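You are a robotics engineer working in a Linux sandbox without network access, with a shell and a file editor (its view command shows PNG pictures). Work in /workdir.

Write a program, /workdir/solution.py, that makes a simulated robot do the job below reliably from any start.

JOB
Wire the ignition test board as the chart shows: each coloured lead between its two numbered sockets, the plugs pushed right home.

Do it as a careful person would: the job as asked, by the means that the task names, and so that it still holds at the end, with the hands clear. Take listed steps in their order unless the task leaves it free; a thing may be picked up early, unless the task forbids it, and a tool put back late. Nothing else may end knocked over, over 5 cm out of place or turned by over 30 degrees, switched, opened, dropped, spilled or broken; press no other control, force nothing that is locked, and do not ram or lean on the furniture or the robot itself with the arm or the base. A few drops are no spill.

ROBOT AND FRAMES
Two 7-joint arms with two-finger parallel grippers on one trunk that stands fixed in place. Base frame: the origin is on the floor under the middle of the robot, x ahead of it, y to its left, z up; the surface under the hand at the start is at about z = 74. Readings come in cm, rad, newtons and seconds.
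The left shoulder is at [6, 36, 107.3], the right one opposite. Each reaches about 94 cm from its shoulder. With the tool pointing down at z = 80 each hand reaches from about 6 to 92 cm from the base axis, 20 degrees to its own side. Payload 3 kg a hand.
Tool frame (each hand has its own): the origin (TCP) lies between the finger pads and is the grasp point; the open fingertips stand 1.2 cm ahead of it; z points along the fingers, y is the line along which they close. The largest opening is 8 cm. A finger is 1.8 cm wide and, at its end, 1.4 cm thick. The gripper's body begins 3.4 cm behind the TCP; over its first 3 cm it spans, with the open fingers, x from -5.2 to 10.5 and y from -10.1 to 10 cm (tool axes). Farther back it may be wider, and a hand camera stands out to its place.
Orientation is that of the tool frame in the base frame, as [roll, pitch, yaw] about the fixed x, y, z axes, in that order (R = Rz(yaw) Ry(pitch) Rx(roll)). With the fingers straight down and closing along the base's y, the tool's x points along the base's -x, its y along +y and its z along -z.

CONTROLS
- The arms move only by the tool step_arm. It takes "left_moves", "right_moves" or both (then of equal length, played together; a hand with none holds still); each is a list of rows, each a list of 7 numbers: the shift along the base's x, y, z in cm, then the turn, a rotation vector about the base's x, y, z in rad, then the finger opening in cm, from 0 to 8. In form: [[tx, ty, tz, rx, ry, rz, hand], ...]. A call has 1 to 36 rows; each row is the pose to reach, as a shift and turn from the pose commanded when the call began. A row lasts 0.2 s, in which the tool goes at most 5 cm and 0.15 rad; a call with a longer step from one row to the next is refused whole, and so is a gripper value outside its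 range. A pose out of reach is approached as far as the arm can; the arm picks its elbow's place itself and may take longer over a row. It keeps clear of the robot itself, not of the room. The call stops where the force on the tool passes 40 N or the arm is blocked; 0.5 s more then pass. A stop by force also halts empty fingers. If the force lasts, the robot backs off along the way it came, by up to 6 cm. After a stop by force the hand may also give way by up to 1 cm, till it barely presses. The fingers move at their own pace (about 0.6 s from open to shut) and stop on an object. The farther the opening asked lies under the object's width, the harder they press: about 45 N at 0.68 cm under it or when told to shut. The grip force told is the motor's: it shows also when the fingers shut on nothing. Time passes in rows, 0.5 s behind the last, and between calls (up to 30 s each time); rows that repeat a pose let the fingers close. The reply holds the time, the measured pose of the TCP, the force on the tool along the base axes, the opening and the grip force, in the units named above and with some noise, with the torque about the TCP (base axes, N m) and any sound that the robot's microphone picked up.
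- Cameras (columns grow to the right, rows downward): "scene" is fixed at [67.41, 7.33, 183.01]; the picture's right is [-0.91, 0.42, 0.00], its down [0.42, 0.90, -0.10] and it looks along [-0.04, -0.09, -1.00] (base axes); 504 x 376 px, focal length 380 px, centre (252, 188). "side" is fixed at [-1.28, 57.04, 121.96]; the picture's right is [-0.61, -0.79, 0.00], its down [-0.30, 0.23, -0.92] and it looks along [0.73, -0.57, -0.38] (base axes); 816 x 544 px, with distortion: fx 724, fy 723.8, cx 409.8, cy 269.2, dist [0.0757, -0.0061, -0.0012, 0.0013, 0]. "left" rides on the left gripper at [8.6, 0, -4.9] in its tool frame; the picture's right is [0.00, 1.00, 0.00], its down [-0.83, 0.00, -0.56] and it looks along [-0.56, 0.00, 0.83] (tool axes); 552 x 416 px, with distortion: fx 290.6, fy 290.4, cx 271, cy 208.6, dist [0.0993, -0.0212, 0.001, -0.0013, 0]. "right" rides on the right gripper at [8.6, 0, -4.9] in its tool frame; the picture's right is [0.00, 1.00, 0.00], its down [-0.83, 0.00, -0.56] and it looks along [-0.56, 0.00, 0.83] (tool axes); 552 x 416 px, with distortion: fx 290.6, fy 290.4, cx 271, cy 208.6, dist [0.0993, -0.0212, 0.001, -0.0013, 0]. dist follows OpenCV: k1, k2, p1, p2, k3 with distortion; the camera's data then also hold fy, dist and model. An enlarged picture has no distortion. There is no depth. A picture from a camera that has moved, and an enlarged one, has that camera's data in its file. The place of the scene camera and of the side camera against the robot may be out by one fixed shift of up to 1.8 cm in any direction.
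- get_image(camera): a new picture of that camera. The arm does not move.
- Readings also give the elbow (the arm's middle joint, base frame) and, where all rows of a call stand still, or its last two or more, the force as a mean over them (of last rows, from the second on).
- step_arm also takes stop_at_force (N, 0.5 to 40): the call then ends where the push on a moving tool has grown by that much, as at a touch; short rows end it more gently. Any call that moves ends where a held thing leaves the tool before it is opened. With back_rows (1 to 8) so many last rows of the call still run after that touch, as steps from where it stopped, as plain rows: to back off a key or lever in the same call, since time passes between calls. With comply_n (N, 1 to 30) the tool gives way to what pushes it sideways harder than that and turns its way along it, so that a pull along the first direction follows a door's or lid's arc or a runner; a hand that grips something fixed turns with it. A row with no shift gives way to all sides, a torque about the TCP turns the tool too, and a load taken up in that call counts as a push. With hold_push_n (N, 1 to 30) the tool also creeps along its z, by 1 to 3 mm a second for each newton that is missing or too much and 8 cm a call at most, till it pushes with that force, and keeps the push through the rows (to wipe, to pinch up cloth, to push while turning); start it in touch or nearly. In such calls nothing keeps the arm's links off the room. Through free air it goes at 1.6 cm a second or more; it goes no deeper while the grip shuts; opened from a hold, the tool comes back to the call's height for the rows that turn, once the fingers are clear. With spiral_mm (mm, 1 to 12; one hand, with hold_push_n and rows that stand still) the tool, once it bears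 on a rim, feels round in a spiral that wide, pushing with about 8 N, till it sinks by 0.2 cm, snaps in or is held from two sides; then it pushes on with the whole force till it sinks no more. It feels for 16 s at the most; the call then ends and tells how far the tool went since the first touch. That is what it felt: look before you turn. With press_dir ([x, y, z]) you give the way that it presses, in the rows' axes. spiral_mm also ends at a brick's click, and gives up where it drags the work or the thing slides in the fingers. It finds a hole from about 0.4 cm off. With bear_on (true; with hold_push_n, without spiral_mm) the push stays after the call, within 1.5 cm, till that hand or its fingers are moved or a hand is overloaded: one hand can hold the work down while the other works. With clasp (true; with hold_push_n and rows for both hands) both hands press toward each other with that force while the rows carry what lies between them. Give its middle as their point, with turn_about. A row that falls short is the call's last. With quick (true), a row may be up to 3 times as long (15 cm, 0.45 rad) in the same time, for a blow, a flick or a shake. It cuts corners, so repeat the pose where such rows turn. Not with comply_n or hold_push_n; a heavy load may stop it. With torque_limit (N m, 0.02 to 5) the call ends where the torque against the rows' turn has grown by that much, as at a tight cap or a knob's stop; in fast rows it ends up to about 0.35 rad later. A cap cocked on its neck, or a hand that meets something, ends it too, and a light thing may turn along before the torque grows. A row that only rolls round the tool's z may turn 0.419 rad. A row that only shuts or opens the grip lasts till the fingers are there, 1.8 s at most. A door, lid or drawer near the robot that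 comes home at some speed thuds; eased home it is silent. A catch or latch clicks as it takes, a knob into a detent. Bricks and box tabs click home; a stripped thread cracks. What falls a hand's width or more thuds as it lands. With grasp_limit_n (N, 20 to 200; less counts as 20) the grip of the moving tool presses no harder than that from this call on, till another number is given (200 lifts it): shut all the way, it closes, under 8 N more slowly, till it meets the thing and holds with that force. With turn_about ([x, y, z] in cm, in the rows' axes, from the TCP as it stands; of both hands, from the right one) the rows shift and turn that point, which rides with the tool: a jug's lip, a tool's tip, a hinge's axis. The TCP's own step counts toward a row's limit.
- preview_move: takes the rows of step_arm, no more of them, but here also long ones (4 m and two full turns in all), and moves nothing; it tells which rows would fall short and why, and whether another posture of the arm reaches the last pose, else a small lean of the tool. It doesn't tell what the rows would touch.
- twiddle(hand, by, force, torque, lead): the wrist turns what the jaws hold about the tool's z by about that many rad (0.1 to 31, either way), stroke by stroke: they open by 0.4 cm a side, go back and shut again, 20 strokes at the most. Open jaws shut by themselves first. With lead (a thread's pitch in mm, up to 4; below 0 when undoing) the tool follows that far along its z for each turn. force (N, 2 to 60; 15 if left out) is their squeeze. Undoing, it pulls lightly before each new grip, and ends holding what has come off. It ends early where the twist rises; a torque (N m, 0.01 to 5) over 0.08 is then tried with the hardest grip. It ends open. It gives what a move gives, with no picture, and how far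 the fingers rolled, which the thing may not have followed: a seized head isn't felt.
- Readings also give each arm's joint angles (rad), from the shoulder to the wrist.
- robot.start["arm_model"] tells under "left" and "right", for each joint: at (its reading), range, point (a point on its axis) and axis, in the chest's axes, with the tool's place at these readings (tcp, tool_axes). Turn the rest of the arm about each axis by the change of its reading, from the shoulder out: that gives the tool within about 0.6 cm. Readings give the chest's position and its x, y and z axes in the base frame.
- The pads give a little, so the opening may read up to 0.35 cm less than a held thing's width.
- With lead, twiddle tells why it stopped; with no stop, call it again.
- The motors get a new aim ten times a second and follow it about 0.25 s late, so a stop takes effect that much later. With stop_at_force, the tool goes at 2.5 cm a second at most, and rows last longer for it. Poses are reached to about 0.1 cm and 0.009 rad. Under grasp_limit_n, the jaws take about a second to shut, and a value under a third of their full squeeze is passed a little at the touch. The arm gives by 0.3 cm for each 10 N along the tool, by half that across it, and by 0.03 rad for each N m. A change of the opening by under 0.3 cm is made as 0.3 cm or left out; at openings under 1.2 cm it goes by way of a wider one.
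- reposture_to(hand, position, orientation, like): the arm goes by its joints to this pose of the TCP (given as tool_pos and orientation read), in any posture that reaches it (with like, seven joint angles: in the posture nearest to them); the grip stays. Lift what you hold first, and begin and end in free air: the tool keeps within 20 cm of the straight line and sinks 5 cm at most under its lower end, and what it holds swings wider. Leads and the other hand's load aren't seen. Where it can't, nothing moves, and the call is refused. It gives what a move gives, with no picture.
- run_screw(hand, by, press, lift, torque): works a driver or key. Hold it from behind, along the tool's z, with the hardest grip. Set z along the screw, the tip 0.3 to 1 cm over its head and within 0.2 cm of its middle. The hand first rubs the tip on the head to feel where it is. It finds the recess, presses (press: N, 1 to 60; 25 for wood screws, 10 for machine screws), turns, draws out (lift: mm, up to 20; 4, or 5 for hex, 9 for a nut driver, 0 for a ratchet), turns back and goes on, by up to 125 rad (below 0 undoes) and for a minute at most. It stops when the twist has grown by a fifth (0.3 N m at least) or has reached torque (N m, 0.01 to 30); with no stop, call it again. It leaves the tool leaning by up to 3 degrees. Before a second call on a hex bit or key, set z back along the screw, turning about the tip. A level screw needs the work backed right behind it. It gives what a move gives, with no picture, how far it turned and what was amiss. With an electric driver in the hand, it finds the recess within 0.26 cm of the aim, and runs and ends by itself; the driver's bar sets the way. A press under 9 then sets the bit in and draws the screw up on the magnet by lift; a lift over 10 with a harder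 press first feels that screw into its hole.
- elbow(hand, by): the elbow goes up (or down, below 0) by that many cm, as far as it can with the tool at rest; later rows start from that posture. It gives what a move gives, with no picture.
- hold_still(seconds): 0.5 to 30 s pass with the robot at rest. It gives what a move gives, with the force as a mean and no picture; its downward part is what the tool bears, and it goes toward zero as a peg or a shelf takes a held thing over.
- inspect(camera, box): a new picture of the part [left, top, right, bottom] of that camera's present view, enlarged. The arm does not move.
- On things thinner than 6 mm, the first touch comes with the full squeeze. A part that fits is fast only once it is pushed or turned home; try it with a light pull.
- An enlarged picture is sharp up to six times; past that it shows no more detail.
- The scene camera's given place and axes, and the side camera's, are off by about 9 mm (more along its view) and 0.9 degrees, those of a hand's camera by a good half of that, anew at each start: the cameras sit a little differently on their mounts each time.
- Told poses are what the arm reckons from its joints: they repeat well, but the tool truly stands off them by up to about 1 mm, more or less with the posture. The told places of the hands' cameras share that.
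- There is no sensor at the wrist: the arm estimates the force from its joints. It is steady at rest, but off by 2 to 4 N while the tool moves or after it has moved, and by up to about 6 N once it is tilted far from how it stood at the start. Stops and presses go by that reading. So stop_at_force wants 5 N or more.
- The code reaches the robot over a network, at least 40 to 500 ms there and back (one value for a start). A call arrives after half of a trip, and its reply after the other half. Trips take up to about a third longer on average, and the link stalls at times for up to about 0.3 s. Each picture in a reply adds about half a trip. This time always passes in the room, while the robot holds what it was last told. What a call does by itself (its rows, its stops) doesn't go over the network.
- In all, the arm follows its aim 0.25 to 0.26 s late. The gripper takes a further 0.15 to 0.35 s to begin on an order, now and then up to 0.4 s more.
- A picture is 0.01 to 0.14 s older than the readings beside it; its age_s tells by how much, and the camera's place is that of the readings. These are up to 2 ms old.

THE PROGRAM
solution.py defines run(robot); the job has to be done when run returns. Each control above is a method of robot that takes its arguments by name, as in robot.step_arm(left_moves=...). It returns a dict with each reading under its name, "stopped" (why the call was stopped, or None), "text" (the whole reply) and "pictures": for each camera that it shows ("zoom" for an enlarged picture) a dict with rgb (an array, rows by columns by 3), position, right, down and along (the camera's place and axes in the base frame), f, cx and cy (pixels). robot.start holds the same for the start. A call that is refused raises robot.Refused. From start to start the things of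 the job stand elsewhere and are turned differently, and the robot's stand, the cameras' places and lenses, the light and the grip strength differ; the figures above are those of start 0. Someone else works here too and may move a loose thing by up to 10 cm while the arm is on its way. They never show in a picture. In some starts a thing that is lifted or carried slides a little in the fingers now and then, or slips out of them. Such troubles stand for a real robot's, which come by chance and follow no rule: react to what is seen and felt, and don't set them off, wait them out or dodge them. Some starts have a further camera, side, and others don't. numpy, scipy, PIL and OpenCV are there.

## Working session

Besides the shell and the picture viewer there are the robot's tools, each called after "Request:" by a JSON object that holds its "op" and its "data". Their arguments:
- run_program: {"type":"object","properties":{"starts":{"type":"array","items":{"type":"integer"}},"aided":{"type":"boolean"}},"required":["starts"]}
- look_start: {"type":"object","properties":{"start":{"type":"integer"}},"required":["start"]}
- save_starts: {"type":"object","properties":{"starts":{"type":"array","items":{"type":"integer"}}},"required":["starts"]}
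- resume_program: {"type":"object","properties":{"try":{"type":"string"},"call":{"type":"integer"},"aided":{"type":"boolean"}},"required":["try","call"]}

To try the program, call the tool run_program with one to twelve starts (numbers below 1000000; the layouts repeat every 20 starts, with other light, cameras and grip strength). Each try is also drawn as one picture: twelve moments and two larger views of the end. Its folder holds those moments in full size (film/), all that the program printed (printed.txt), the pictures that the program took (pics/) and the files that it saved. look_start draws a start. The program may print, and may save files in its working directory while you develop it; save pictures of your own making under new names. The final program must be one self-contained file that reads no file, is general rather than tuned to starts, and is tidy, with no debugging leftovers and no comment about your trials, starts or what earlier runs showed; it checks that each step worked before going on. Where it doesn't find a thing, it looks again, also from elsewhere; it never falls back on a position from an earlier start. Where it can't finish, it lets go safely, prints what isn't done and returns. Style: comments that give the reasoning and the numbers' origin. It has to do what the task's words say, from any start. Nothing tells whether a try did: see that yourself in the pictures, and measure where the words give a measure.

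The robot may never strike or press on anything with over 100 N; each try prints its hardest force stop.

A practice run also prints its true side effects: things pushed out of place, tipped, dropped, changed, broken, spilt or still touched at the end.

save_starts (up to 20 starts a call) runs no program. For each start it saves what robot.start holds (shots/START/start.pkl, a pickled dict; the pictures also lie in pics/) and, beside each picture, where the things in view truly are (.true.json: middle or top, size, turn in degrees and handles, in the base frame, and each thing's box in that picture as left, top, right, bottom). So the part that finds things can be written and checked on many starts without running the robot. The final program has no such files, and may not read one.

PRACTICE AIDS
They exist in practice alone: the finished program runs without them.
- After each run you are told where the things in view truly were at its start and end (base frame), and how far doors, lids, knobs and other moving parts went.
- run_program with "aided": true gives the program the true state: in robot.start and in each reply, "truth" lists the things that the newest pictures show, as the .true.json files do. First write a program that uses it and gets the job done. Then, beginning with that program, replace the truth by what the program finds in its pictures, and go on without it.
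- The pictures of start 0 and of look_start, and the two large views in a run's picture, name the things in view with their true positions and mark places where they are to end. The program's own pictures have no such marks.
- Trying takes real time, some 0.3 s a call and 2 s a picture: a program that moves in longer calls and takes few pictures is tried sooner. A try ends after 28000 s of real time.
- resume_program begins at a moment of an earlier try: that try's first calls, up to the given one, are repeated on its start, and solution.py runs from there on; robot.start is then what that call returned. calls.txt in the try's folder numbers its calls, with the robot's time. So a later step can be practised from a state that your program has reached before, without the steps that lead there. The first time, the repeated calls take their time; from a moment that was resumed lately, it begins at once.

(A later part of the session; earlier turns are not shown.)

```bash
cd /workdir && cat src/e_find.py src/f_pick.py src/g_turn.py
```

```text
# ---------------------------------------------------------------- finding the leads

# A plug, measured in pictures. Lengths along its axis count from the body's middle.
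BODY_RADIUS, BODY_HALF, PIN_RADIUS, PIN_LENGTH = 0.6, 1.3, 0.275, 0.95
TIP = BODY_HALF + PIN_LENGTH
CORD_RADIUS = 0.2


def outline_pairs(gap):
    """Points just inside and just outside a plug's outline, and each pair's weight.

    A point is (along the axis, sideways, onward in the picture, share of the bulge
    that an end shows when seen aslant).
    """
    pairs = []
    for side in (-1, 1):
        pairs += [((t, side * (BODY_RADIUS - gap), 0, 0), (t, side * (BODY_RADIUS + gap), 0, 0), 1)
                  for t in (-1.1, -0.55, 0, 0.55, 1.1)]
        pairs += [((BODY_HALF, side * 0.4, -gap, 0.45), (BODY_HALF, side * 0.4, gap, 0.45), 2.5),
                  ((-BODY_HALF, side * 0.45, gap, -0.3),
                   (-BODY_HALF, side * 0.58, -gap - 0.1, -0.3), 1.5),
                  ((-1.9, 0, 0, 0), (-2.1, side * (0.4 + gap), 0, 0), 1)]     # the boot
    pairs.append(((-2.7, 0, 0, 0), (TIP + 0.6, 0, 0, 0), 3))    # cord behind, none ahead
    return [np.array(column, float) for column in zip(*pairs)]


def outline_match(view, colour, centres, axes, gap):
    """How well plugs at these places fit the patches of that colour, up to 1; NaN if hidden."""
    ray = unit(centres - view.camera.origin)
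    facing = dot(ray, axes)[:, None]
    onward = unit(axes - facing * ray)
    basis = np.stack([axes, unit(np.cross(axes, ray)), onward, abs(facing) * onward], axis=1)
    inner, outer, weights = outline_pairs(gap)
    inside, outside = (view.sample(view.tints[colour], centres[:, None] + points @ basis)
                       for points in (inner, outer))
    shown = np.isfinite(inside - outside) @ weights
    return np.where(shown > 0.75 * weights.sum(),
                    np.nan_to_num(inside - outside) @ weights / np.maximum(shown, 1), np.nan)


def agreed(matches):
    """Mean over the views; one that does not show the place counts as a fair match."""
    return np.nan_to_num(matches, nan=0.6).mean(axis=0) * np.isfinite(matches).any(axis=0)


class Plug:
    """A loose plug on the bench, fitted to several pictures.

    Its `state` is x, y, the heading of the pin, how far the pin dips (the cord may
    hold the boot up) and how far it is off the wood (it may lie on a cord).
    """

    def __init__(self, bench, views, colour, state, steps):
        def place(states):
            x, y, yaw, dip, lift = states.T
            dip = np.radians(dip)
            z = bench.z + BODY_RADIUS * np.cos(dip) + BODY_HALF * abs(np.sin(dip)) + lift
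            return (np.stack([x, y, z], axis=-1),
                    level(yaw) * np.cos(dip)[:, None] - UP * np.sin(dip)[:, None])

        def matches(states, gap):
            return np.array([outline_match(view, colour, *place(states), gap) for view in views])

        def score(states, gap):  # lying flat is likeliest
            return (agreed(matches(states, gap)) - 0.002 * abs(states[:, 3])
                    - 0.12 * abs(states[:, 4]) + np.minimum(states[:, 4], 0))

        state, _ = climb(lambda states: score(states, 0.25), state, steps, 1)
        self.state, _ = climb(lambda states: score(states, 0.14), state, np.divide(steps, 2), 3, 1)
        self.matches = matches(self.state[None], 0.22)[:, 0]
        self.match = agreed(self.matches)
        self.centre, self.axis = (value[0] for value in place(self.state[None]))


def scan(hand, bench, again=False):
    """Two pictures from above of the bench on the hand's side of the board."""
    views = []
    for x, y, height in ((12, 31, 22), (7, 20, 21)) if again else ((7, 32, 19), (12, 25, 18)):
        pose = Frame(bench.beside(hand.side, x, y, height), tool_axes(-90 * hand.side, -28))
        hand.travel(pose, pose, opening=8)
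        if not views:
            hand.raise_elbow()
        views.append(hand.look())
    return views


def bench_plan(bench, views, colour, height, step):
    """Points of a level plane over the bench, and how much all views show the colour there."""
    points = grid(np.arange(bench.wall - BENCH_DEPTH, bench.wall, step),
                  bench.chart.origin[1] + views[0].hand.side * np.arange(0, BENCH_HALF_WIDTH, step),
                  bench.z + height)
    seen = np.nan_to_num(np.fmin.reduce([view.sample(view.tints[colour], points) for view in views]))
    seen[seen > 0] *= bench.is_bare(points[seen > 0])
    return points, seen


def find_plugs(bench, views, colour):
    """The plugs of that colour that lie on the bench, the surest first."""
    step = 0.15
    points, seen = bench_plan(bench, views, colour, BODY_RADIUS, step)
    kernel = disc(BODY_RADIUS / step)
    thick = cv2.filter2D(seen, -1, kernel / kernel.sum())   # a cord fills 0.4 of the disc
    offsets = np.array(list(itertools.product(*[np.arange(-3, 4) * 0.3] * 2, range(0, 360, 15))))
    plugs = []
    for _ in range(8):
        if thick.max() < 0.45:
            break
        spot = points.reshape(-1, 3)[thick.argmax()]
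        thick[np.linalg.norm(points - spot, axis=-1) < 1.3] = 0
        centres = spot + offsets * (1, 1, 0)
        match = agreed([outline_match(view, colour, centres, level(offsets[:, 2]), 0.3)
                        for view in views])
        if match.max() > 0.3:
            best = match.argmax()
            plugs.append(Plug(bench, views, colour, (*centres[best, :2], offsets[best, 2], 0, 0),
                              (0.16, 0.16, 6, 12, 0.25)))
    found = []
    for plug in sorted(plugs, key=lambda plug: -plug.match):
        # A blurred stretch of cord matches up to 0.6, a plug in full view over 0.85.
        if (plug.match > 0.63 and np.nanmin(plug.matches) > 0.3
                and all(np.linalg.norm(plug.centre - other.centre) > 1.1 for other in found)):
            found.append(plug)
    note("plugs", colour, [(p.state.round(2), p.matches.round(2)) for p in found], [float(p.match.round(2)) for p in plugs], true_plugs(colour))
    return found


def find_cord(bench, views, colour, plugs):
    """Places where that colour's cord lies, each with its heading and its way to a plug.

    Shadows and other dark cords can look black, so only what joins a plug counts.
    With no plug in sight, the distance from the board stands in for that way.
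    """
    points, seen = bench_plan(bench, views, colour, CORD_RADIUS, 0.2)
    places = points[seen > 0.5][::2]
    if not len(places):
        return []
    yaws = np.arange(0, 180, 15)
    line = places[:, None, None] + level(yaws)[:, None] * np.array([[-0.9], [0], [0.9]])
    across = 0.55 * level(yaws + 90)[:, None]
    ridges = []
    for view in views:
        middle, left, right = (view.sample(view.tints[colour], line + k * across) for k in (0, 1, -1))
        ridges.append((middle - np.maximum(left, right)).mean(axis=-1))
    ridges = agreed(ridges)
    sure = ridges.max(axis=1) > 0.5
    places, yaws = places[sure], yaws[ridges[sure].argmax(axis=1)]
    ways = abs(places[:, 1] - bench.board.origin[1]) - 25
    if plugs:
        nodes = np.vstack([plug.centre - 3 * plug.axis for plug in plugs] + [places])
        gaps = cdist(nodes, nodes)
        ways = dijkstra(gaps * (gaps < 1.6), indices=range(len(plugs)), min_only=True)[len(plugs):]
    return [found for found in zip(places, yaws, ways) if np.isfinite(found[2])]

# ---------------------------------------------------------------- picking up

CARRY = 3.0         # cm a row with a lead in the hand; faster would whip its far end about
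ROOM = 0.5          # cm that the hand keeps from fixed things


def holds_plug(hand):
    return 0.9 < hand.width < 1.3   # the body reads 1.1, the pin 0.43 and the cord 0.22


def clutter(bench, views, pose, opening, inner):
    """How much is seen on the wood where the fingers land and close, from 0 to 1.

    The strip within `inner` of the middle belongs to what is to be gripped.
    """
    across = np.arange(inner, opening / 2 + 1.7, 0.15)
    patch = grid(np.arange(-0.9, 1, 0.3), np.concatenate([across, -across]))
    points = patch @ turn("z", yaw_and_lean(pose)[0]).T + (*pose.origin[:2], bench.z + 0.3)
    # What hangs in the air covers different spots in different views, and drops out.
    wood = np.max(np.nan_to_num([view.sample(view.tints["wood"], points) for view in views]), axis=0)
    return 1 - wood.mean()


def plug_grasp(hand, bench, views, plug):
    """Cost, pose and opening of the best grasp from above, or None.

    The camera is on the cord's side, so that the other hand can get at the pin. The
    fingers may come down askew: closing, they swing the plug into line.
    """
    options = []
    for skew in (0, 10, -10, 20, -20, 30, -30):
        opening = 2.3 + 0.03 * abs(skew)
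        # The tips stop 0.1 cm over the wood and so reach well below the plug's axis.
        middle = plug.centre - 0.15 * plug.axis
        pose = Frame((*middle[:2], bench.z + 1.3), tool_axes(plug.state[2] + skew))
        room = bench.clearance(bench.way_down(pose), opening)
        if room > ROOM and hand.wrist_turn(pose) < 148:
            cost = (clutter(bench, views, pose, opening, 0.9 + 0.012 * abs(skew))
                    + abs(skew) / 250 + 0.05 * max(0, 2 - room))
            options.append((cost, pose, opening))
    return min(options, key=lambda option: option[0], default=None)


def reach_down(hand, bench, pose, opening):
    """Brings the open fingers to just above a pose on the bench."""
    way = bench.way_down(pose)
    hand.travel(*way[:-1], way[-2], opening=opening)


def close_at(hand, pose):
    """The last bit down, feeling for anything under the fingers, and the grip."""
    hand.move(pose.shifted(1.6 * UP))
    if hand.feel(pose, 14, step=0.5) and hand.pose.origin[2] > pose.origin[2] + 0.55:
        raise Trouble("something is under the fingers")
    hand.grip(0)


def pick_plug(hand, bench, views, colour, plug):
    _, pose, opening = plug_grasp(hand, bench, views, plug)
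    reach_down(hand, bench, pose, opening + 1.5)
    # The close look sharpens the fit, and shows whether the plug is still there.
    views = views + [hand.look()]
    plug = Plug(bench, views, colour, plug.state, (0.1, 0.1, 3, 8, 0.15))
    note("close", plug.state, plug.matches, plug.centre, true_plugs(colour))
    grasp = plug_grasp(hand, bench, views, plug)
    if not plug.matches[-1] > 0.5 or grasp is None:
        raise Trouble(f"the {colour} plug is not where it was seen")
    cost, pose, opening = grasp
    hand.travel(pose.shifted(3.5 * UP), opening=opening)
    close_at(hand, pose)
    note("picked", cost, hand.width, hand.pose.origin, hand.force)
    if not holds_plug(hand):
        raise Trouble(f"the fingers missed the {colour} plug")
    hand.travel(*bench.way_down(pose)[-2:0:-1], speed=CARRY)


def cord_grasp(hand, bench, views, colour, plugs):
    """Pose for taking a loose lead by its cord as near the middle as can be, or None."""
    options = []
    for place, yaw, from_plug in find_cord(bench, views, colour, plugs)[::2]:
        # A cord has no front and back, and bends into line. Leaning gets under the wall.
        for skew, lean in itertools.product((0, 20, -20, 40, -40), (0, 20)):
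            # Leaning, the pad's lower corner is 0.24 cm farther down and 0.43 cm back.
            way = wrap(2 * (yaw + skew)) / 2
            pose = Frame(place + (1.1 + 0.012 * lean) * UP + 0.02 * lean * level(way),
                         tool_axes(way, lean))
            options.append((abs(skew) / 20 + lean / 4 + abs(from_plug - 18), pose))
    best = (np.inf, None)
    for cost, pose in sorted(options, key=lambda option: option[0]):
        if cost > best[0]:
            break
        if bench.clearance([pose], 3.0) > ROOM and bench.clearance(bench.way_down(pose), 3.0) > ROOM:
            best = min(best, (cost + 25 * clutter(bench, views, pose, 3.0, 1.1), pose),
                       key=lambda option: option[0])
    return best[1]


def lay_out(hand, bench, views, colour, plugs):
    """Takes a lead that lies badly by its cord and lays it out in the open.

    It hangs free first, so its plugs land side by side and fall toward the board.
    """
    pose = cord_grasp(hand, bench, views, colour, plugs)
    if pose is None:
        raise Trouble(f"the {colour} lead cannot be got at")
    reach_down(hand, bench, pose, 3.0)
    close_at(hand, pose)
    note("cord", pose.origin, yaw_and_lean(pose), hand.width, hand.force)
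    if not 0.1 < hand.width < 0.6:
        raise Trouble(f"the fingers missed the {colour} cord")
    # Half a lead is 23 cm long. Once the plugs touch, the hand comes down on an arc.
    high, *arc = (Frame(bench.beside(hand.side, 9, y, height), tool_axes(0))
                  for y, height in ((26, 27), (26, 23), (33, 19), (40, 11), (44, 1.8)))
    hand.travel(*bench.way_down(pose)[-2::-1], high, *[high] * 4, speed=CARRY)
    hand.move(*arc, speed=1.5)
    hand.grip(3.0)
    hand.move(hand.pose.shifted(12 * UP))


def landing_place(hand, bench, views, colour):
    """Bare wood far enough from the board for a plug to be taken whichever way it points.

    That is 29 cm from the middle line; the plug lands 12 cm farther out, since it
    falls toward the board and its cord draws it on.
    """
    def cost(x):
        points = bench.beside(hand.side, x, 38, 0.3) + grid(np.arange(-4, 4.1, 0.25), np.arange(-5, 5.1, 0.25))
        free = [view.sample(view.tints["wood"] + view.tints[colour], points) for view in views]
        return 1 - np.minimum(np.nan_to_num(np.fmax.reduce(free), nan=1), 1).mean() + 0.004 * abs(x - 7)

    nearest = bench.wall - BENCH_DEPTH + 6.5 - bench.board.origin[0]
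    x = min(np.arange(nearest, 10.1, 0.5), key=cost)
    note("landing", x, cost(x), nearest)
    return bench.beside(hand.side, x, 41, 0)


def land_far_end(hand, bench, landing, yaw, overhang):
    """Lifts the lead till its other plug hangs free, and sets that down at `landing`.

    The cord arches out of the hand and hangs `overhang` cm toward the heading `yaw`.
    The far plug is then 39 cm under the fingers.
    """
    high = Frame(landing - overhang * level(yaw) + 43 * UP, tool_axes(yaw))
    high.origin[0] = min(high.origin[0], bench.wall - SILL_DEPTH - 11.5)
    rise = Frame((*hand.pose.origin[:2], bench.z + 30), high.axes)
    hand.travel(rise, *[high] * 6, speed=CARRY)
    hand.raise_elbow()
    if not holds_plug(hand):
        raise Trouble("the plug slipped out")
    hand.move(high.shifted(-5 * UP), high.shifted((0, -3 * hand.side, -12)), speed=1.5)

# ---------------------------------------------------------------- turning the plug

# A plug comes off the bench crosswise in the fingers, and the hand is too bulky to
# push it in that way. So the other hand holds it by the pin while the first takes it
# again from behind. The two pairs of pads close at right angles to each other, which
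# puts the plug in line with the fingers however it lay or slid before.
TIP_CROSSWISE = np.array([-TIP - 0.15, 0, 0.7])
SLANT = 12          # degrees toward the camera, so that the body does not hide the pin
TIP_AHEAD = turn("y", SLANT) @ (0, 0, 2.7) + (0, 0, 0.25)


def waiting_pose(helper, bench):
    """The helper's fingers point across the bench and close vertically."""
    axes = tool_axes(90 * helper.side, -90) @ turn("z", 90 * helper.side)
    return Frame((46, bench.beside(helper.side, 0, 34, 0)[1], bench.z + 30), axes)


def meeting_place(hand, bench, anchors):
    """Where the pin's tip is handed over: above bare bench if the cord is long enough."""
    board_y = bench.board.origin[1]
    outward = min([25] + [(anchor[1] - board_y) * hand.side + 13 for anchor in anchors])
    place = bench.beside(hand.side, 9, outward, 22)
    # The helper's wrist is 21 cm behind its fingers and reaches 69 cm with ease.
    _, y, z = place - (0, 21 * hand.side, 0) - hand.other.shoulder
    place[0] = min(place[0], SHOULDER[0] + np.sqrt(max(69 ** 2 - y * y - z * z, 34 ** 2)))
    return place


def withdraw(helper, bench):
    """The helper lets go, backs off along its fingers, and waits."""
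    waiting = waiting_pose(helper, bench)
    if helper.distance_to(waiting) > 1:
        helper.grip(3.6)
        back = helper.pose.shifted((0, 3 * helper.side, 0))
        helper.move(back, back.shifted((0, 5 * helper.side, 7)), waiting)


def take_pin(helper, tip, inward):
    """The helper grips the pin, and tells where its tip really is.

    The width shows if the fingers came too far or not far enough.
    """
    axes = helper.pose.axes
    shift = 0.0
    for _ in range(4):
        # This leaves the fingertips 0.15 cm short of the body.
        pose = Frame(tip + (shift + 0.45) * inward, axes)
        helper.move(pose, pose, opening=3.6, speed=1.5)
        width = helper.grip(0)
        note("pin", width, helper.force, helper.other.force, helper.other.width)
        if 0.33 < width < 0.6:
            return tip + shift * inward
        helper.grip(3.6)
        shift += 0.35 if width >= 0.6 else -0.5
        if shift < -0.55:   # any nearer, and the hands would meet
            break
    raise Trouble("the other hand did not get the pin")


def turn_plug(hand, bench, anchors):
    """Takes the plug again so that it points along the fingers."""
    helper, side = hand.other, hand.side
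    tip, inward = meeting_place(hand, bench, anchors), np.array([0.0, -side, 0.0])
    offering = Frame.placing(TIP_CROSSWISE, tip, tool_axes(-90 * side))
    hand.travel(offering, offering, speed=CARRY)
    hand.raise_elbow()
    near = Frame(tip + 3.5 * inward, waiting_pose(helper, bench).axes)
    helper.raise_elbow()
    helper.move(near.shifted(5 * inward + 7 * UP), near, opening=3.6)
    if not holds_plug(hand):
        raise Trouble("the plug slipped out")
    helper.zoom(tip - 2 * inward, 7); note("meet", tip, true_plugs(COLOUR))
    tip = take_pin(helper, tip, inward)
    hand.grip(3.0)
    # Up and out, half a roll to bring the camera on top, and in from behind.
    out = tip - 6 * inward + 5 * UP
    behind = Frame.placing(TIP_AHEAD, tip, tool_axes(90 * side, SLANT - 90))
    hand.move(offering.shifted(2.5 * UP),
              *[Frame(out, tool_axes(-90 * side, 45) @ turn("z", -roll * side))
                for roll in (0, 90, 180)], opening=5.0)
    hand.move(Frame(tip - 3.4 * inward + 0.6 * UP, tool_axes(90 * side, -60)), behind, behind)
    hand.grip(0)
    note("regripped", hand.width, hand.force, helper.force, hand.distance_to(behind))
    withdraw(helper, bench)
    if not holds_plug(hand):
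        raise Trouble("the plug could not be taken from behind")
```

```bash
cd /workdir && cat src/h_insert.py src/i_main.py
```

```text
# ---------------------------------------------------------------- plugging in

ASIDE = 0.8     # cm beside the hole where the pin first touches down


def standing_outline():
    """Points on the outline of a plug's front end, with the outward normal and a weight.

    A point is (along the axis from the tip, sideways, toward the camera) and a normal
    is (sideways, down the plug). The pin's flat end has a radius of 0.15 cm.
    """
    points = [((length, radius * np.sin(a), radius * np.cos(a)), (0.5 * np.sin(a), np.cos(a)), 1.2)
              for length, radius, count in ((0, 0.15, 7), (PIN_LENGTH, BODY_RADIUS - 0.03, 11))
              for a in np.radians(np.linspace(-65, 65, count))]
    for side in (-1, 1):
        points += [((0.055, side * 0.21, 0.05), (side, 1), 2)]
        points += [((t, side * PIN_RADIUS, 0), (side, 0), 1) for t in (0.25, 0.35, 0.45, 0.55)]
        points += [((t, side * BODY_RADIUS, 0), (side, 0), 1) for t in (1.15, 1.3, 1.45, 1.6)]
    places, normals, weights = (np.array(column, float) for column in zip(*points))
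    return places, unit(normals), weights


class StandingPlug:
    """Fits the outline of a held plug to the edges in a close picture of a socket block."""

    def __init__(self, view, near):
        self.view, self.near = view, near
        self.image = np.log(cv2.GaussianBlur(view.rgb, (0, 0), 1.5) + 20)
        self.toward = level(heading(view.camera.origin - near))
        self.sideways = np.cross(UP, self.toward)
        self.down = np.cross(self.sideways, unit(view.camera.origin - near))

    def score(self, tips, tilts, gap, body_only=False):
        """Edge strength along the outline, from 0 to 1; a tilt leans it from the camera."""
        places, normals, weights = standing_outline()
        weights = weights * (places[:, 0] >= PIN_LENGTH * body_only)
        cos, sin = (f(np.radians(tilts))[:, None] for f in (np.cos, np.sin))
        basis = np.stack([cos * UP - sin * self.toward, self.sideways + 0 * cos,
                          cos * self.toward + sin * UP], axis=1)
        points = tips[:, None] + places @ basis
        across = gap * normals @ np.array([self.sideways, self.down])
        outside, inside = (self.view.sample(self.image, points + k * across) for k in (1, -1))
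        step = np.linalg.norm(np.nan_to_num(outside - inside), axis=-1)
        return step / (step + 0.25) @ weights / weights.sum()

    def on_block(self):
        """Tip, tilt and score of a plug that stands on the block, where its height is known."""
        def tips(trials):
            return self.near + trials[..., :2] @ np.array([self.toward, self.sideways])

        def score(trials, gap):
            return self.score(tips(trials), trials[:, 2], gap) - 0.002 * abs(trials[:, 2])

        best, _ = climb(lambda trials: score(trials, 0.035), (0, 0, 0), (0.09, 0.03, 2.5), 1, 14)
        best, value = climb(lambda trials: score(trials, 0.02), best, (0.04, 0.015, 1.5), 3)
        return tips(best), best[2], value

    def depth_in_hole(self):
        """How deep the pin is in the hole at `near`, from where the body's rim is seen."""
        def score(trials):
            return self.score(self.near + trials @ np.array([-UP, self.sideways]),
                              np.zeros(len(trials)), 0.025, body_only=True)

        best, value = climb(score, (0.5, 0), (0.03, 0.006), 2, reach=21)
        return best[0], value


def touch_place(bench, socket, axes):
    """Beside the hole as the camera sees it, and away from the printed number."""
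    return bench.hole(socket) + np.copysign(ASIDE, axes[:, 1] @ bench.board.axes[:, 0]) * axes[:, 1]


def socket_yaw(hand, bench, socket, lean, tip, avoid):
    """The best heading from which the hand can fill a socket and see its hole."""
    hole, options = bench.hole(socket), []
    for yaw in range(-180, 180, 10):
        axes = tool_axes(yaw, lean)
        home = Frame.placing(tip, hole - PIN_LENGTH * UP, axes)
        beside = Frame.placing(tip, touch_place(bench, socket, axes), axes)
        room = bench.clearance([home, beside, home.shifted(8 * UP)], 1.9)
        sight = np.linspace(hole, beside.to_base(CAMERA), 20)[3:]
        room = min(room, bench.distance(sight).min())
        if room > 0.2 and hand.wrist_turn(home) < 128:
            # The cord leaves on the side away from the camera; outward suits it best.
            options.append((abs(wrap(yaw - 40 * hand.side)) / 90 - min(room, 0.9)
                            + sum(abs(wrap(yaw - other)) < 25 for other in avoid), yaw))
    note("yaws", socket, lean, [(float(round(c, 2)), y) for c, y in sorted(options)[:3]])
    if not options:
        raise Trouble(f"there is no room at socket {socket} with the plug held like this")
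    return min(options)[1]


def close_view(hand, hole):
    return hand.zoom(hole + 0.7 * UP, 4.0)


def body_colour(view, tip):
    """The colour of the plug in the fingers, from the side that faces the camera."""
    toward = level(heading(view.camera.origin - tip))
    patch = tip + 0.5 * toward + grid(np.linspace(-0.3, 0.3, 7), np.linspace(1.2, 2.0, 7)) @ np.array(
        [np.cross(UP, toward), UP, UP])
    hues, light = hue_maps(np.nanmedian(view.sample(view.rgb, patch), axis=(0, 1)) / view.hand.cream)
    note("body", {k: round(float(v), 2) for k, v in hues.items() if v > 0}, light)
    best = max(HUES, key=hues.get)
    return best if hues[best] > 0.5 else "white" if light > -0.8 else "black"


def push_home(hand, hole, mouth):
    """Pushes the pin in from the pose that has it in the hole's mouth; True if it is home."""
    for force in (25, 33):  # a plug snaps in at under 20 N
        hand.feel(Frame((*hand.pose.origin[:2], mouth.origin[2] - 3.0), mouth.axes), force)
        snapped, travel = "snap" in hand.reading["text"], mouth.origin[2] - hand.pose.origin[2]
        depth, score = StandingPlug(close_view(hand, hole), hole).depth_in_hole()
        note("push", snapped, hand.pose.origin - mouth.origin, depth, score, hand.force, hand.width, true_plugs(COLOUR))
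        if travel > 0.75 and (snapped or depth > PIN_LENGTH - 0.08 and score > 0.5):
            return True
        if min(travel, depth) < 0.55:   # any less, and it would fall over when let go
            return False
        # It is jammed askew or has slid in the fingers; a new grip cures both.
        hand.grip(1.7)
        again = Frame.placing(TIP_AHEAD, hole - depth * UP, mouth.axes)
        again.origin[:2] = mouth.origin[:2]
        hand.move(again, again)
        hand.grip(0)
        mouth = again.shifted(depth * UP)
    return False


def insert(hand, bench, socket, colour):
    """Feels for the block, looks how the pin stands to the hole, and pushes it home."""
    hole, lean, tip, hidden_from = bench.hole(socket), SLANT, TIP_AHEAD, []
    for _ in range(5):
        yaw = socket_yaw(hand, bench, socket, lean, tip, hidden_from)
        axes = tool_axes(yaw, lean)
        beside = Frame.placing(tip, touch_place(bench, socket, axes), axes)
        way = [beside.shifted(1.2 * UP)] * 2
        if hand.distance_to(beside) > 3:
            over = beside.shifted(13 * UP)
            # Upright first, or the wrist would swing round toward the chart.
            way = [Frame((hand.pose.origin + over.origin) / 2, tool_axes(45 * hand.side, -10))
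                   if hand.pose.origin[2] > over.origin[2] else hand.pose.shifted(12 * UP), over] + way
        hand.travel(*way, speed=CARRY)
        if not holds_plug(hand):
            raise Trouble("the plug slipped out")
        if not hand.feel(beside.shifted(-1.2 * UP), 6, step=0.2):
            raise Trouble("the pin did not meet the block")
        touching, view = hand.pose, close_view(hand, hole)
        expected = touching.to_base(tip)
        place, tilt, score = StandingPlug(view, np.array([*expected[:2], hole[2]])).on_block()
        seen = hole_middle(view, hole, 0.5)
        note("tip", None if seen is None else seen - hole, (place - expected) @ turn("z", yaw), tilt, score, hand.width, true_plugs(COLOUR))
        hand.move(touching.shifted(0.45 * UP))
        # A good fit scores over 0.55. A touch far too high is on a cord or another plug.
        if score < 0.48 or expected[2] - hole[2] > 0.9 or seen is None and len(hidden_from) < 2:
            hidden_from.append(yaw)
            continue
        if body_colour(view, place) != colour:
            raise Trouble(f"the plug in the hand is not {colour}")
        tip = touching.to_local(place)
        if abs(tilt) > 3:   # more would jam the pin half way
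            lean += tilt
            if not -15 < lean < 25:
                raise Trouble("the plug has turned too far in the fingers")
            continue
        seen = hole if seen is None else seen
        mouth = Frame(touching.origin + seen - place, axes)
        hand.move(mouth.shifted(0.4 * UP), mouth.shifted(0.4 * UP))
        hand.settle(mouth.shifted(0.4 * UP))
        if push_home(hand, seen, mouth):
            bench.seated[socket] = hand, Frame.placing(TIP_AHEAD, seen - PIN_LENGTH * UP, axes)
            hand.grip(1.9)
            hand.move(hand.pose.shifted(6 * UP), hand.pose.shifted(16 * UP), speed=CARRY)
            return
        hand.move(mouth.shifted(0.6 * UP), speed=0.5)
    raise Trouble(f"the pin did not go into socket {socket}")


def unplug(hand, bench, socket):
    """Takes a seated plug from behind, as it was put in, and draws it out."""
    _, pose = bench.seated[socket]
    hand.travel(pose.shifted(16 * UP), pose.shifted(5 * UP), opening=3.6)
    hand.move(pose.shifted(2.5 * UP), opening=2.2)
    hand.feel(pose, 14, step=0.5)
    hand.grip(0)
    note("unplug", hand.width, hand.distance_to(pose))
    if hand.width > 0.9:
        hand.move(pose.shifted(2 * UP), speed=0.4)
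    del bench.seated[socket]    # an empty grip means that it was out already
    hand.move(pose.shifted(12 * UP), speed=CARRY)
    if not holds_plug(hand):
        raise Trouble(f"the plug in socket {socket} could not be taken")


def empty_sockets(hand, bench):
    """The sockets whose hole shows in either of two pictures from straight above."""
    empty = set()
    for x, y in ((9, 14), (7, 5)):
        pose = Frame(bench.beside(hand.side, x, y, 25), tool_axes(-90 * hand.side, -20))
        hand.travel(pose, pose, opening=8)
        view = hand.zoom(bench.beside(hand.side, 4, y - 3, SOCKET_HEIGHT), 26)
        empty |= {socket for socket in SOCKETS if hole_middle(view, bench.hole(socket), 0.4) is not None}
    hand.travel(hand.home())
    note("empty", empty)
    return empty

# ---------------------------------------------------------------- the job

def let_go(hand, bench):
    """After a step that failed: lays down what the hand holds and gets it into free air."""
    if hand.opening == 0 and (hand.width < 0.1 or hand.pose.origin[2] < bench.z + 2.5):
        hand.grip(hand.width + 1.5)
    if hand.pose.origin[2] < bench.z + 14:
        hand.move(*bench.way_down(hand.pose)[-2::-1], speed=CARRY)
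    if hand.opening == 0:
        pose = Frame(bench.beside(hand.side, 7, 34, 3.6), tool_axes(-45 * hand.side))
        way = bench.way_down(pose)
        hand.travel(*way[:-1], speed=CARRY)
        hand.feel(pose, 10, step=0.5)
        hand.grip(3.0)
        hand.move(*way[-2::-1])


def plug_in_one(hand, bench, colour, sockets, misses):
    """Fills one more of a lead's sockets, or lays the lead so that the next try can."""
    free = [socket for socket in sockets if socket not in bench.seated]
    filled = [socket for socket in sockets if socket in bench.seated]
    for again in (False, True):
        views = scan(hand, bench, again)
        plugs = find_plugs(bench, views, colour)[:len(free)]
        if plugs:
            break
    grasps = [(grasp[0] - plug.match, k) for k, plug in enumerate(plugs)
              if (grasp := plug_grasp(hand, bench, views, plug))]
    note("grasps", grasps, misses)
    landing = landing_place(hand, bench, views, colour)
    if grasps and misses % 3 < 2:
        pick_plug(hand, bench, views, colour, plugs[min(grasps)[1]])
        if not filled:
            land_far_end(hand, bench, landing, -90 * hand.side, -7)
        turn_plug(hand, bench, [bench.hole(socket) for socket in filled])
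        insert(hand, bench, free[0], colour)
    elif filled:    # the loose end is out of reach, but its own cord can fetch it
        unplug(hand, bench, filled[0])
        land_far_end(hand, bench, landing, 60 * hand.side, 5)
        insert(hand, bench, filled[0], colour)
    else:
        lay_out(hand, bench, views, colour, plugs)


def wire_lead(hand, bench, colour, sockets):
    global COLOUR; COLOUR = colour
    # The socket on the hand's own side first: the loose end then stays beside the board.
    sockets = sorted(sockets, key=lambda socket: -hand.side * SOCKETS[socket][1])
    misses = 0
    for _ in range(10):
        if all(socket in bench.seated for socket in sockets):
            return
        try:
            plug_in_one(hand, bench, colour, sockets, misses)
            misses = 0
        except Trouble as trouble:
            print(f"{colour} lead: {trouble}")
            note("TROUBLE", hand.pose.origin, hand.width)
            misses += 1
            with contextlib.suppress(Trouble):
                withdraw(hand.other, bench)
            with contextlib.suppress(Trouble):
                let_go(hand, bench)


def share_leads(hands, bench, wiring):
    """The unfinished leads of each hand, from the front of the bench to the back."""
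    todo = [colour for colour, sockets in wiring.items() if not set(sockets) <= set(bench.seated)]
    seen = {}
    for hand in hands:
        views = scan(hand, bench)
        hand.travel(hand.home())
        for colour in todo:
            plugs = find_plugs(bench, views, colour)[:2]
            holder = [bench.seated[socket][0] for socket in wiring[colour] if socket in bench.seated]
            # Where no plug shows, the side with more of the cord wins.
            weight = (sum(plug.match for plug in plugs) + 10 * (hand in holder)
                      + 1e-4 * len(find_cord(bench, views, colour, [])) * (not plugs))
            if weight >= seen.get(colour, (0,))[0]:
                seen[colour] = weight, hand, min((plug.centre[0] for plug in plugs), default=bench.wall)
    return {hand: sorted((colour for colour in todo if seen[colour][1] is hand),
                         key=lambda colour: seen[colour][2]) for hand in hands}


def wire_board(hands, bench, wiring):
    for _ in range(3):  # later rounds redo what a snagged cord has pulled out
        for hand, colours in share_leads(hands, bench, wiring).items():
            note("share", hand.name, colours)
            if colours:
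                hand.other.move(waiting_pose(hand.other, bench))
                for colour in colours:
                    wire_lead(hand, bench, colour, wiring[colour])
                hand.other.move(hand.other.home())
                hand.travel(hand.home())
        for hand in hands:
            for socket in empty_sockets(hand, bench):
                bench.seated.pop(socket, None)
        if len(bench.seated) == len(SOCKETS):
            return
    raise Trouble(f"no plug in sockets {sorted(set(SOCKETS) - set(bench.seated))}")


def run(robot):
    hands = [Hand(robot, "left", 1), Hand(robot, "right", -1)]
    hands[0].other, hands[1].other = hands[1], hands[0]
    try:
        for hand in hands:
            hand.move(hand.pose.shifted((-5, 0, 0)), hand.home())
        board = survey_board(hands)
        chart, wiring = read_chart(hands, board)
        print("The chart says:", wiring)
        save_cal(board, hands, chart)
        wire_board(hands, Bench(board, chart), wiring)
        print("All twelve plugs are home.")
    except Trouble as trouble:
        print("Not done:", trouble)
        for hand in hands:
            with contextlib.suppress(Trouble):
                hand.grip(4.0)
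                hand.move(hand.pose.shifted(max(0, 96 - hand.pose.origin[2]) * UP), hand.home())
```

```bash
cd /workdir && cat dev/replay.py dev/res.py dev/x4.py dev/kin.py dev/mock.py dev/sl.py dev/ft.py dev/rc.py dev/m.py; ls runs/013_start5 runs/013_start5/film; nproc; free -g
```

```text
"""Offline access to a recorded run."""
import pickle, glob, cv2, numpy as np, types, os
np.set_printoptions(precision=3, suppress=True, linewidth=170)
def module(*extra):
    m = types.ModuleType('sol'); src = ''.join(open(f).read() for f in sorted(glob.glob('/workdir/src/*.py')) + list(extra))
    open('/tmp/sol_%d.py'%os.getpid(), 'w').write(src)
    exec(compile(src, '/tmp/sol_%d.py'%os.getpid(), 'exec'), m.__dict__)
    m.note = lambda *a: print(*[round(float(v), 3) if isinstance(v, (float, np.floating)) else v for v in a]); m.true_plugs = lambda c: []
    return m
def records(run):
    out = []
    with open(f'/workdir/runs/{run}/rec.pkl', 'rb') as f:
        while True:
            try: out.append(pickle.load(f))
            except Exception: return out
import functools
@functools.lru_cache(None)
def files(run):
    """call number -> number in the picture files' names"""
    nums = sorted({int(os.path.basename(f).split('_')[0]) for f in glob.glob(f'/workdir/runs/{run}/pics/*.png')})
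    calls = [r[0] for r in records(run) if r[3].get('pictures')]
    if len(nums) > len(calls): nums = nums[len(nums) - len(calls):] if calls[0] else nums[:1] + nums[len(nums) - len(calls) + 1:]
    return dict(zip(calls, nums))
def pic_file(run, n):
    return glob.glob(f'/workdir/runs/{run}/pics/{files(run)[n]:03d}_*.png')[0]
def with_rgb(run, rec):
    n, name, kw, r = rec; r = dict(r)
    if r.get('pictures'):
        k = files(run)[n]
        r['pictures'] = {c: dict(p, rgb=cv2.imread(f'/workdir/runs/{run}/pics/{k:03d}_{c}.png')[..., ::-1].copy()) for c, p in r['pictures'].items()}
    return r
class End(BaseException): pass
class Replay:
    class Refused(Exception): pass
    def __init__(s, run):
        s.run = run; s.recs = records(run); s.start = with_rgb(run, s.recs[0]); s.n = 0; s.truth = None
    def __getattr__(s, name):
        def f(**kw):
            s.n += 1
            if s.n >= len(s.recs) or s.recs[s.n][1] != name: raise End(f'{s.n} {name}')
            r = with_rgb(s.run, s.recs[s.n])
            if r.get('pictures'): s.truth = r.get('truth')
            return r
        return f
def view_at(m, run, recs, n, errors):
    """The View of call n, as the program would have built it."""
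    _, name, kw, r = recs[n]; r = with_rgb(run, recs[n]); h = kw['camera']
    last = next(x[3] for x in recs[n::-1] if 'left_tool_pos' in x[3])
    hand = m.Hand.__new__(m.Hand); hand.name = h; hand.side = 1 if h == 'left' else -1; hand.reading = last; hand.mount_error = np.array(errors[h])
    v = m.View(list(r['pictures'].values())[0], hand); v.truth = r.get('truth'); v.reading = last
    return v

def resumed(robot, run_name):
    import pickle
    o, ax, err, cream, co, cax = pickle.load(open(f'/workdir/runs/{run_name}/cal.pkl', 'rb'))
    start = dict(robot.start); start['pictures'] = {n: robot.get_image(camera=n)['pictures'][n] for n in ('left', 'right')}
    robot.start = start
    hands = [Hand(robot, "left", 1), Hand(robot, "right", -1)]
    hands[0].other, hands[1].other = hands[1], hands[0]
    for h in hands:
        h.mount_error, h.cream = err[h.name], cream[h.name]
        if h.width < 1.3: h.opening = 0
    pickle.dump((o, ax, err, cream, co, cax), open('cal.pkl', 'wb'))
    return hands, Bench(Frame(o, ax), Frame(co, cax))

def run(robot):
    hands, bench = resumed(robot, '013_start0')
    hand, helper = hands
    hand.opening = 1.9
    hole = bench.hole(1)
    helper.move(Frame(hole + (-4, -16, 9), tool_axes(80, 35)), opening=8)
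    for dz in (0, 2, 2, 3, 4, 5):
        if dz: hand.move(hand.pose.shifted(dz * UP), speed=CARRY)
        helper.zoom(hand.pose.origin, 16); note('up', hand.pose.origin, hand.force, true_plugs('red'))
    hand.look()
import numpy as np,pickle
from scipy.spatial.transform import Rotation as Rot
S=pickle.load(open('/workdir/shots/0/start.pkl','rb'))
class Arm:
    def __init__(s,h,st=S):
        m=st['arm_model'][h]; s.at=np.array(m['at']); s.rng=np.array(m['range']); s.p=np.array(m['point'])+st['chest position']; s.a=np.array(m['axis']); s.a/=np.linalg.norm(s.a,axis=1)[:,None]
        s.tcp=np.array(m['tcp'])+st['chest position']; s.R=np.array(m['tool_axes']).T
    def fk(s,q):
        R=np.eye(3); t=np.zeros(3); P=[];A=[]
        for i in range(7):
            p=R@s.p[i]+t; a=R@s.a[i]; P.append(p); A.append(a)
            r=Rot.from_rotvec(a*(q[i]-s.at[i])).as_matrix(); R=r@R; t=r@(t-p)+p
        return R@s.tcp+t,R@s.R,np.array(P),np.array(A)
    def ik(s,p,R,q,like=None,it=100):
        q=np.array(q,float)
        for k in range(it):
            t,r,P,A=s.fk(q); e=np.r_[(p-t)/30,Rot.from_matrix(R@r.T).as_rotvec()]
            J=np.r_[np.cross(A,t-P).T/30,A.T]; Ji=J.T@np.linalg.inv(J@J.T+1e-4*np.eye(6)); dq=Ji@e
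            if like is not None: dq+=(np.eye(7)-Ji@J)@(like-q)*.3
            dq*=min(1,.3/np.abs(dq).max()); q=np.clip(q+dq,s.rng[:,0],s.rng[:,1])
            if np.abs(dq).max()<1e-4: break
        return q,np.linalg.norm(e)
import sys; sys.path.insert(0,'dev')
from replay import *
from kin import *
from scipy.spatial import cKDTree
import traceback
class Mock:
    class Refused(Exception): pass
    def __init__(s,m):
        s.m=m; s.arms={h:Arm(h) for h in('left','right')}; s.q={h:a.at.copy() for h,a in s.arms.items()}; s.w={'left':8.,'right':8.}; s.t=0; s.bench=None; s.log={}
        s.pose={h:a.fk(s.q[h])[:2] for h,a in s.arms.items()}; s.start=s.reply(); s.start['pictures']={h:s.pic(h) for h in s.arms}; s.start['arm_model']=S['arm_model']; s.shut=lambda h:1.1; s.contact=lambda *a:None
    def pic(s,h):
        p,R=s.pose[h]; return dict(rgb=np.zeros((416,552,3),np.uint8)+100,position=p+R@[8.6,0,-4.9],right=R@[0,1,0],down=R@[-.83,0,-.56],along=R@[-.56,0,.83],f=290,cx=271,cy=208)
    def reply(s,stopped=None,text=''):
        r={'stopped':stopped,'text':text,'t':s.t}
        for h in s.arms:
            p,R=s.pose[h]; r[h+'_tool_pos']=list(p); r[h+'_orientation']=list(Rot.from_matrix(R).as_euler('xyz')); r[h+'_width']=s.w[h]; r[h+'_contact_force']=[0,0,0]; r[h+'_joint angles']=list(s.q[h]); r[h+'_elbow']=np.array([6,36*(1 if h=='left' else -1),139.])
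        return r
    def get_image(s,camera): s.t+=.3; return {'pictures':{camera:s.pic(camera)}}
    def inspect(s,camera,box): s.t+=.3; return {'pictures':{'zoom':s.pic(camera)}}
    def reposture_to(s,hand,position,orientation,like):
        s.q[hand],e=s.arms[hand].ik(*s.pose[hand],like,np.array(like)); s.t+=3; return s.reply()
    def hold_still(s,seconds): s.t+=seconds; return s.reply()
    def rec(s,k,v,info=''):
        f=[x.name for x in traceback.extract_stack() if '/tmp/sol' in x.filename and x.name not in('move','call','travel','feel','grip','settle')]; k=(k,f[-1] if f else '?')
        if k not in s.log or v<s.log[k][0]: s.log[k]=(round(float(v),2),info)
    def step_arm(s,**kw):
        h='left' if 'left_moves' in kw else 'right'; rows=kw[h+'_moves']; assert 1<=len(rows)<=36; p0,R0=s.pose[h]; a=s.arms[h]; s.t+=.8; o='left' if h=='right' else 'right'
        for r in rows:
            p=p0+r[:3]; R=Rot.from_rotvec(r[3:6]).as_matrix()@R0; pl,Rl=s.pose[h]; sp=Rot.from_matrix(Rl.T@R).as_rotvec()
            assert np.linalg.norm(p-pl)<5 and (np.linalg.norm(sp)<.15 or (np.linalg.norm(sp[:2])<1e-3 and abs(sp[2])<.419)),(p-pl,sp)
            s.q[h],e=a.ik(p,R,s.q[h],it=12); s.pose[h]=(p,R); s.t+=.2; s.w[h]=r[6] if r[6]>0 else s.shut(h)
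            mg=np.minimum(s.q[h]-a.rng[:,0],a.rng[:,1]-s.q[h]); s.rec('joint',mg.min(),f'{h} j{mg.argmin()+1} {p.round(0)}')
            if e>.01: s.rec('ik',-e,f'{h} {p.round(0)}')
            if s.bench:
                m=s.m; s.rec('room',s.bench.clearance([m.Frame(p,R)],round(s.w[h],1)),f'{h} {p.round(1)}')
                if np.linalg.norm(p-s.pose[o][0])<45:
                    A,B=m.hand_shape(round(s.w[h],1)),m.hand_shape(round(s.w[o],1)); pa=m.Frame(p,R).to_base(A[:,:3]); pb=m.Frame(*s.pose[o]).to_base(B[:,:3])
                    s.rec('hands',(np.linalg.norm(pa[:,None]-pb,axis=-1)-A[:,3:]-B[:,3]).min(),f'{h} {p.round(1)}')
            if 'stop_at_force' in kw and s.contact(h,kw,p,R): return s.reply('force','snap')
        return s.reply()
def setup(m,bx,by,yaw=0):
    r=Mock(m); hands=[m.Hand(r,'left',1),m.Hand(r,'right',-1)]; hands[0].other,hands[1].other=hands[1],hands[0]
    board=m.Frame((bx,by,78),m.turn('z',yaw)); bench=m.Bench(board,m.chart_frame(bx+21,by+1,0,74)); 
    for h in hands: h.move(h.pose.shifted((-5,0,0)),h.home())
    r.bench=bench; return r,hands,bench
if __name__=='__main__':
  m=module(); m.note=lambda *a: print(*a) if a[0] in sys.argv[1:] else None; m.COLOUR='red'
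  for bx,by in((32,-14),(55.5,8),(55.5,-14),(41,8)):
    r,hands,bench=setup(m,bx,by)
    W={'red':[1,8],'blue':[2,9],'white':[6,3],'yellow':[5,7],'green':[12,10],'black':[11,4]}
    m.hole_middle=lambda v,h,s:h if s>.45 else None
    class SP:
        def __init__(s,v,n): s.n=n
        def on_block(s): return s.n,0,1
        def depth_in_hole(s): return .95,1
    m.StandingPlug=SP; m.body_colour=lambda v,t:m.COLOUR; m.find_cord=lambda *a:[]
    calls=[0]
    def find_plugs(bench,views,c):
        hand=views[0].hand; k=list(W).index(c)
        if hand is not hands[k//3]: return []
        r.shut=lambda h: 1.1 if h==hand.name else .43
        j=sum(s in bench.seated for s in W[c]); calls[0]+=1
        if j and c in('blue','green') and calls[0]%5: return []
        class P: pass
        p=P(); p.centre=bench.beside(hand.side,[3,12,20][k%3] if not j else 7,28+9*j,.6); yw=[-90,60][j]*hand.side; p.axis=m.level(yw); p.state=[0,0,yw]; p.matches=[1]; p.match=1
        m.Plug=lambda *a:p
        return [p]
    m.find_plugs=find_plugs
    r.contact=lambda h,kw,pp,R: (pp+R@m.TIP_AHEAD)[2]<{6:78.01,25:77.1}.get(kw['stop_at_force'],0)
    m.wire_board(hands,bench,W); print(bx,by,round(r.t))
    for k,v in sorted(r.log.items()):
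        if v[0]<{'joint':.1,'room':1.5,'hands':4,'ik':1}[k[0]]: print('  ',k,v)
"""short log: sl.py run start [from_call to_call] [tags to drop]"""
import sys,re
run,st=sys.argv[1:3]; a=int(sys.argv[3]) if len(sys.argv)>3 else 0; b=int(sys.argv[4]) if len(sys.argv)>4 else 1e9
keep=sys.argv[5:] 
n=0
for l in open(f'/workdir/runs/{run}_start{st}/my.txt'):
    m=re.match(r'\[(\d+) (\d+)s\] (\S+)',l)
    if m: n=int(m[1])
    if not a<=n<=b: continue
    if m and keep and m[3] not in keep: continue
    l=l.replace('array','').replace('np.float64','').replace(', dtype=float32','')
    l=re.sub(r'(-?\d+\.\d\d)\d+',r'\1',l); l=re.sub(r'\s+',' ',l).replace(' ,',',').replace('[ ','[').replace(', ',',').replace('([','[').replace('])',']')
    print(l[:230])
"""first troubles: ft.py run start n_troubles n_before"""
import sys,re
run,st,nt,nb=sys.argv[1],sys.argv[2],int(sys.argv[3]),int(sys.argv[4]); pat=sys.argv[5] if len(sys.argv)>5 else ' lead:'
L=[]
for l in open(f'/workdir/runs/{run}_start{st}/my.txt'):
    l=l.replace('array','').replace('np.float64','').replace(', dtype=float32','')
    l=re.sub(r'(-?\d+\.\d\d)\d+',r'\1',l); l=re.sub(r'\s+',' ',l).replace(' ,',',').replace('[ ','[').replace(', ',',').replace('([','[').replace('])',']')
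    L.append(l[:200])
idx=[i for i,l in enumerate(L) if re.search(pat,l)][:nt]
show=sorted({j for i in idx for j in range(max(0,i-nb),min(len(L),i+2))})
last=-1
for j in show:
    if j!=last+1: print('...')
    print(L[j]); last=j
"""rc.py run_start from to : calls in short"""
import sys; sys.path.insert(0,'dev')
from replay import *
from scipy.spatial.transform import Rotation as Rot
name=sys.argv[1]; R=records(name); col=sys.argv[4] if len(sys.argv)>4 else None
for n,call,kw,r in R[int(sys.argv[2]):int(sys.argv[3])+1]:
    h='left' if 'left_moves' in kw else 'right' if 'right_moves' in kw else kw.get('hand')
    if h:
        M=Rot.from_euler('xyz',r[h+'_orientation']).as_matrix(); yaw=np.degrees(np.arctan2(M[1,1],M[0,1]))-90; lean=np.degrees(np.arctan2(M[:2,2]@[np.cos(np.radians(yaw)),np.sin(np.radians(yaw))],-M[2,2]))
        rows=kw.get(h+'_moves',[]); extra=r['text'].split('\n')[0][:110] if (r['stopped'] or 'reach' in r['text']) else ''
        print(n,f"{r['t']:.0f}",h[0],call[:5],len(rows),np.round(r[h+'_tool_pos'],1),f'{(yaw+180)%360-180:.0f}/{lean:.0f}','w',r[h+'_width'],'F',np.round(r[h+'_contact_force']).astype(int),{k:v for k,v in kw.items() if 'moves' not in k} or '',extra)
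    else:
        T=[(t['centre'],t['tilt']) for t in r.get('truth') or [] if col and t['name']==col+' plug']
        print(n,call,kw.get('camera'),os.path.basename(pic_file(name,n)) if r.get('pictures') else '',T)
import sys,cv2,numpy as np
sys.path.insert(0,'dev')
from mont import mont
# usage: m.py out cols width files...
ims=[]; W=int(sys.argv[3])
for f in sys.argv[4:]:
    im=cv2.imread(f)[...,::-1].copy(); s=W/im.shape[1]; im=cv2.resize(im,None,fx=s,fy=s,interpolation=cv2.INTER_AREA if s<1 else cv2.INTER_CUBIC); cv2.putText(im,f.split('/')[-1][:-4],(3,12),0,0.45,(255,255,0),1); ims.append(im)
mont(ims,int(sys.argv[2]),sys.argv[1])
runs/013_start5:
cal.pkl
calls.txt
film
film.png
my.txt
pics
printed.txt
rec.pkl
solution.py

runs/013_start5/film:
00_0s.png
01_39s.png
02_77s.png
03_118s.png
04_172s.png
05_241s.png
06_334s.png
07_464s.png
08_639s.png
09_751s.png
10_881s.png
11_1021s.png
2
               total        used        free      shared  buff/cache   available
Mem:               3           0           3           0           0           3
Swap:              0           0           0
```

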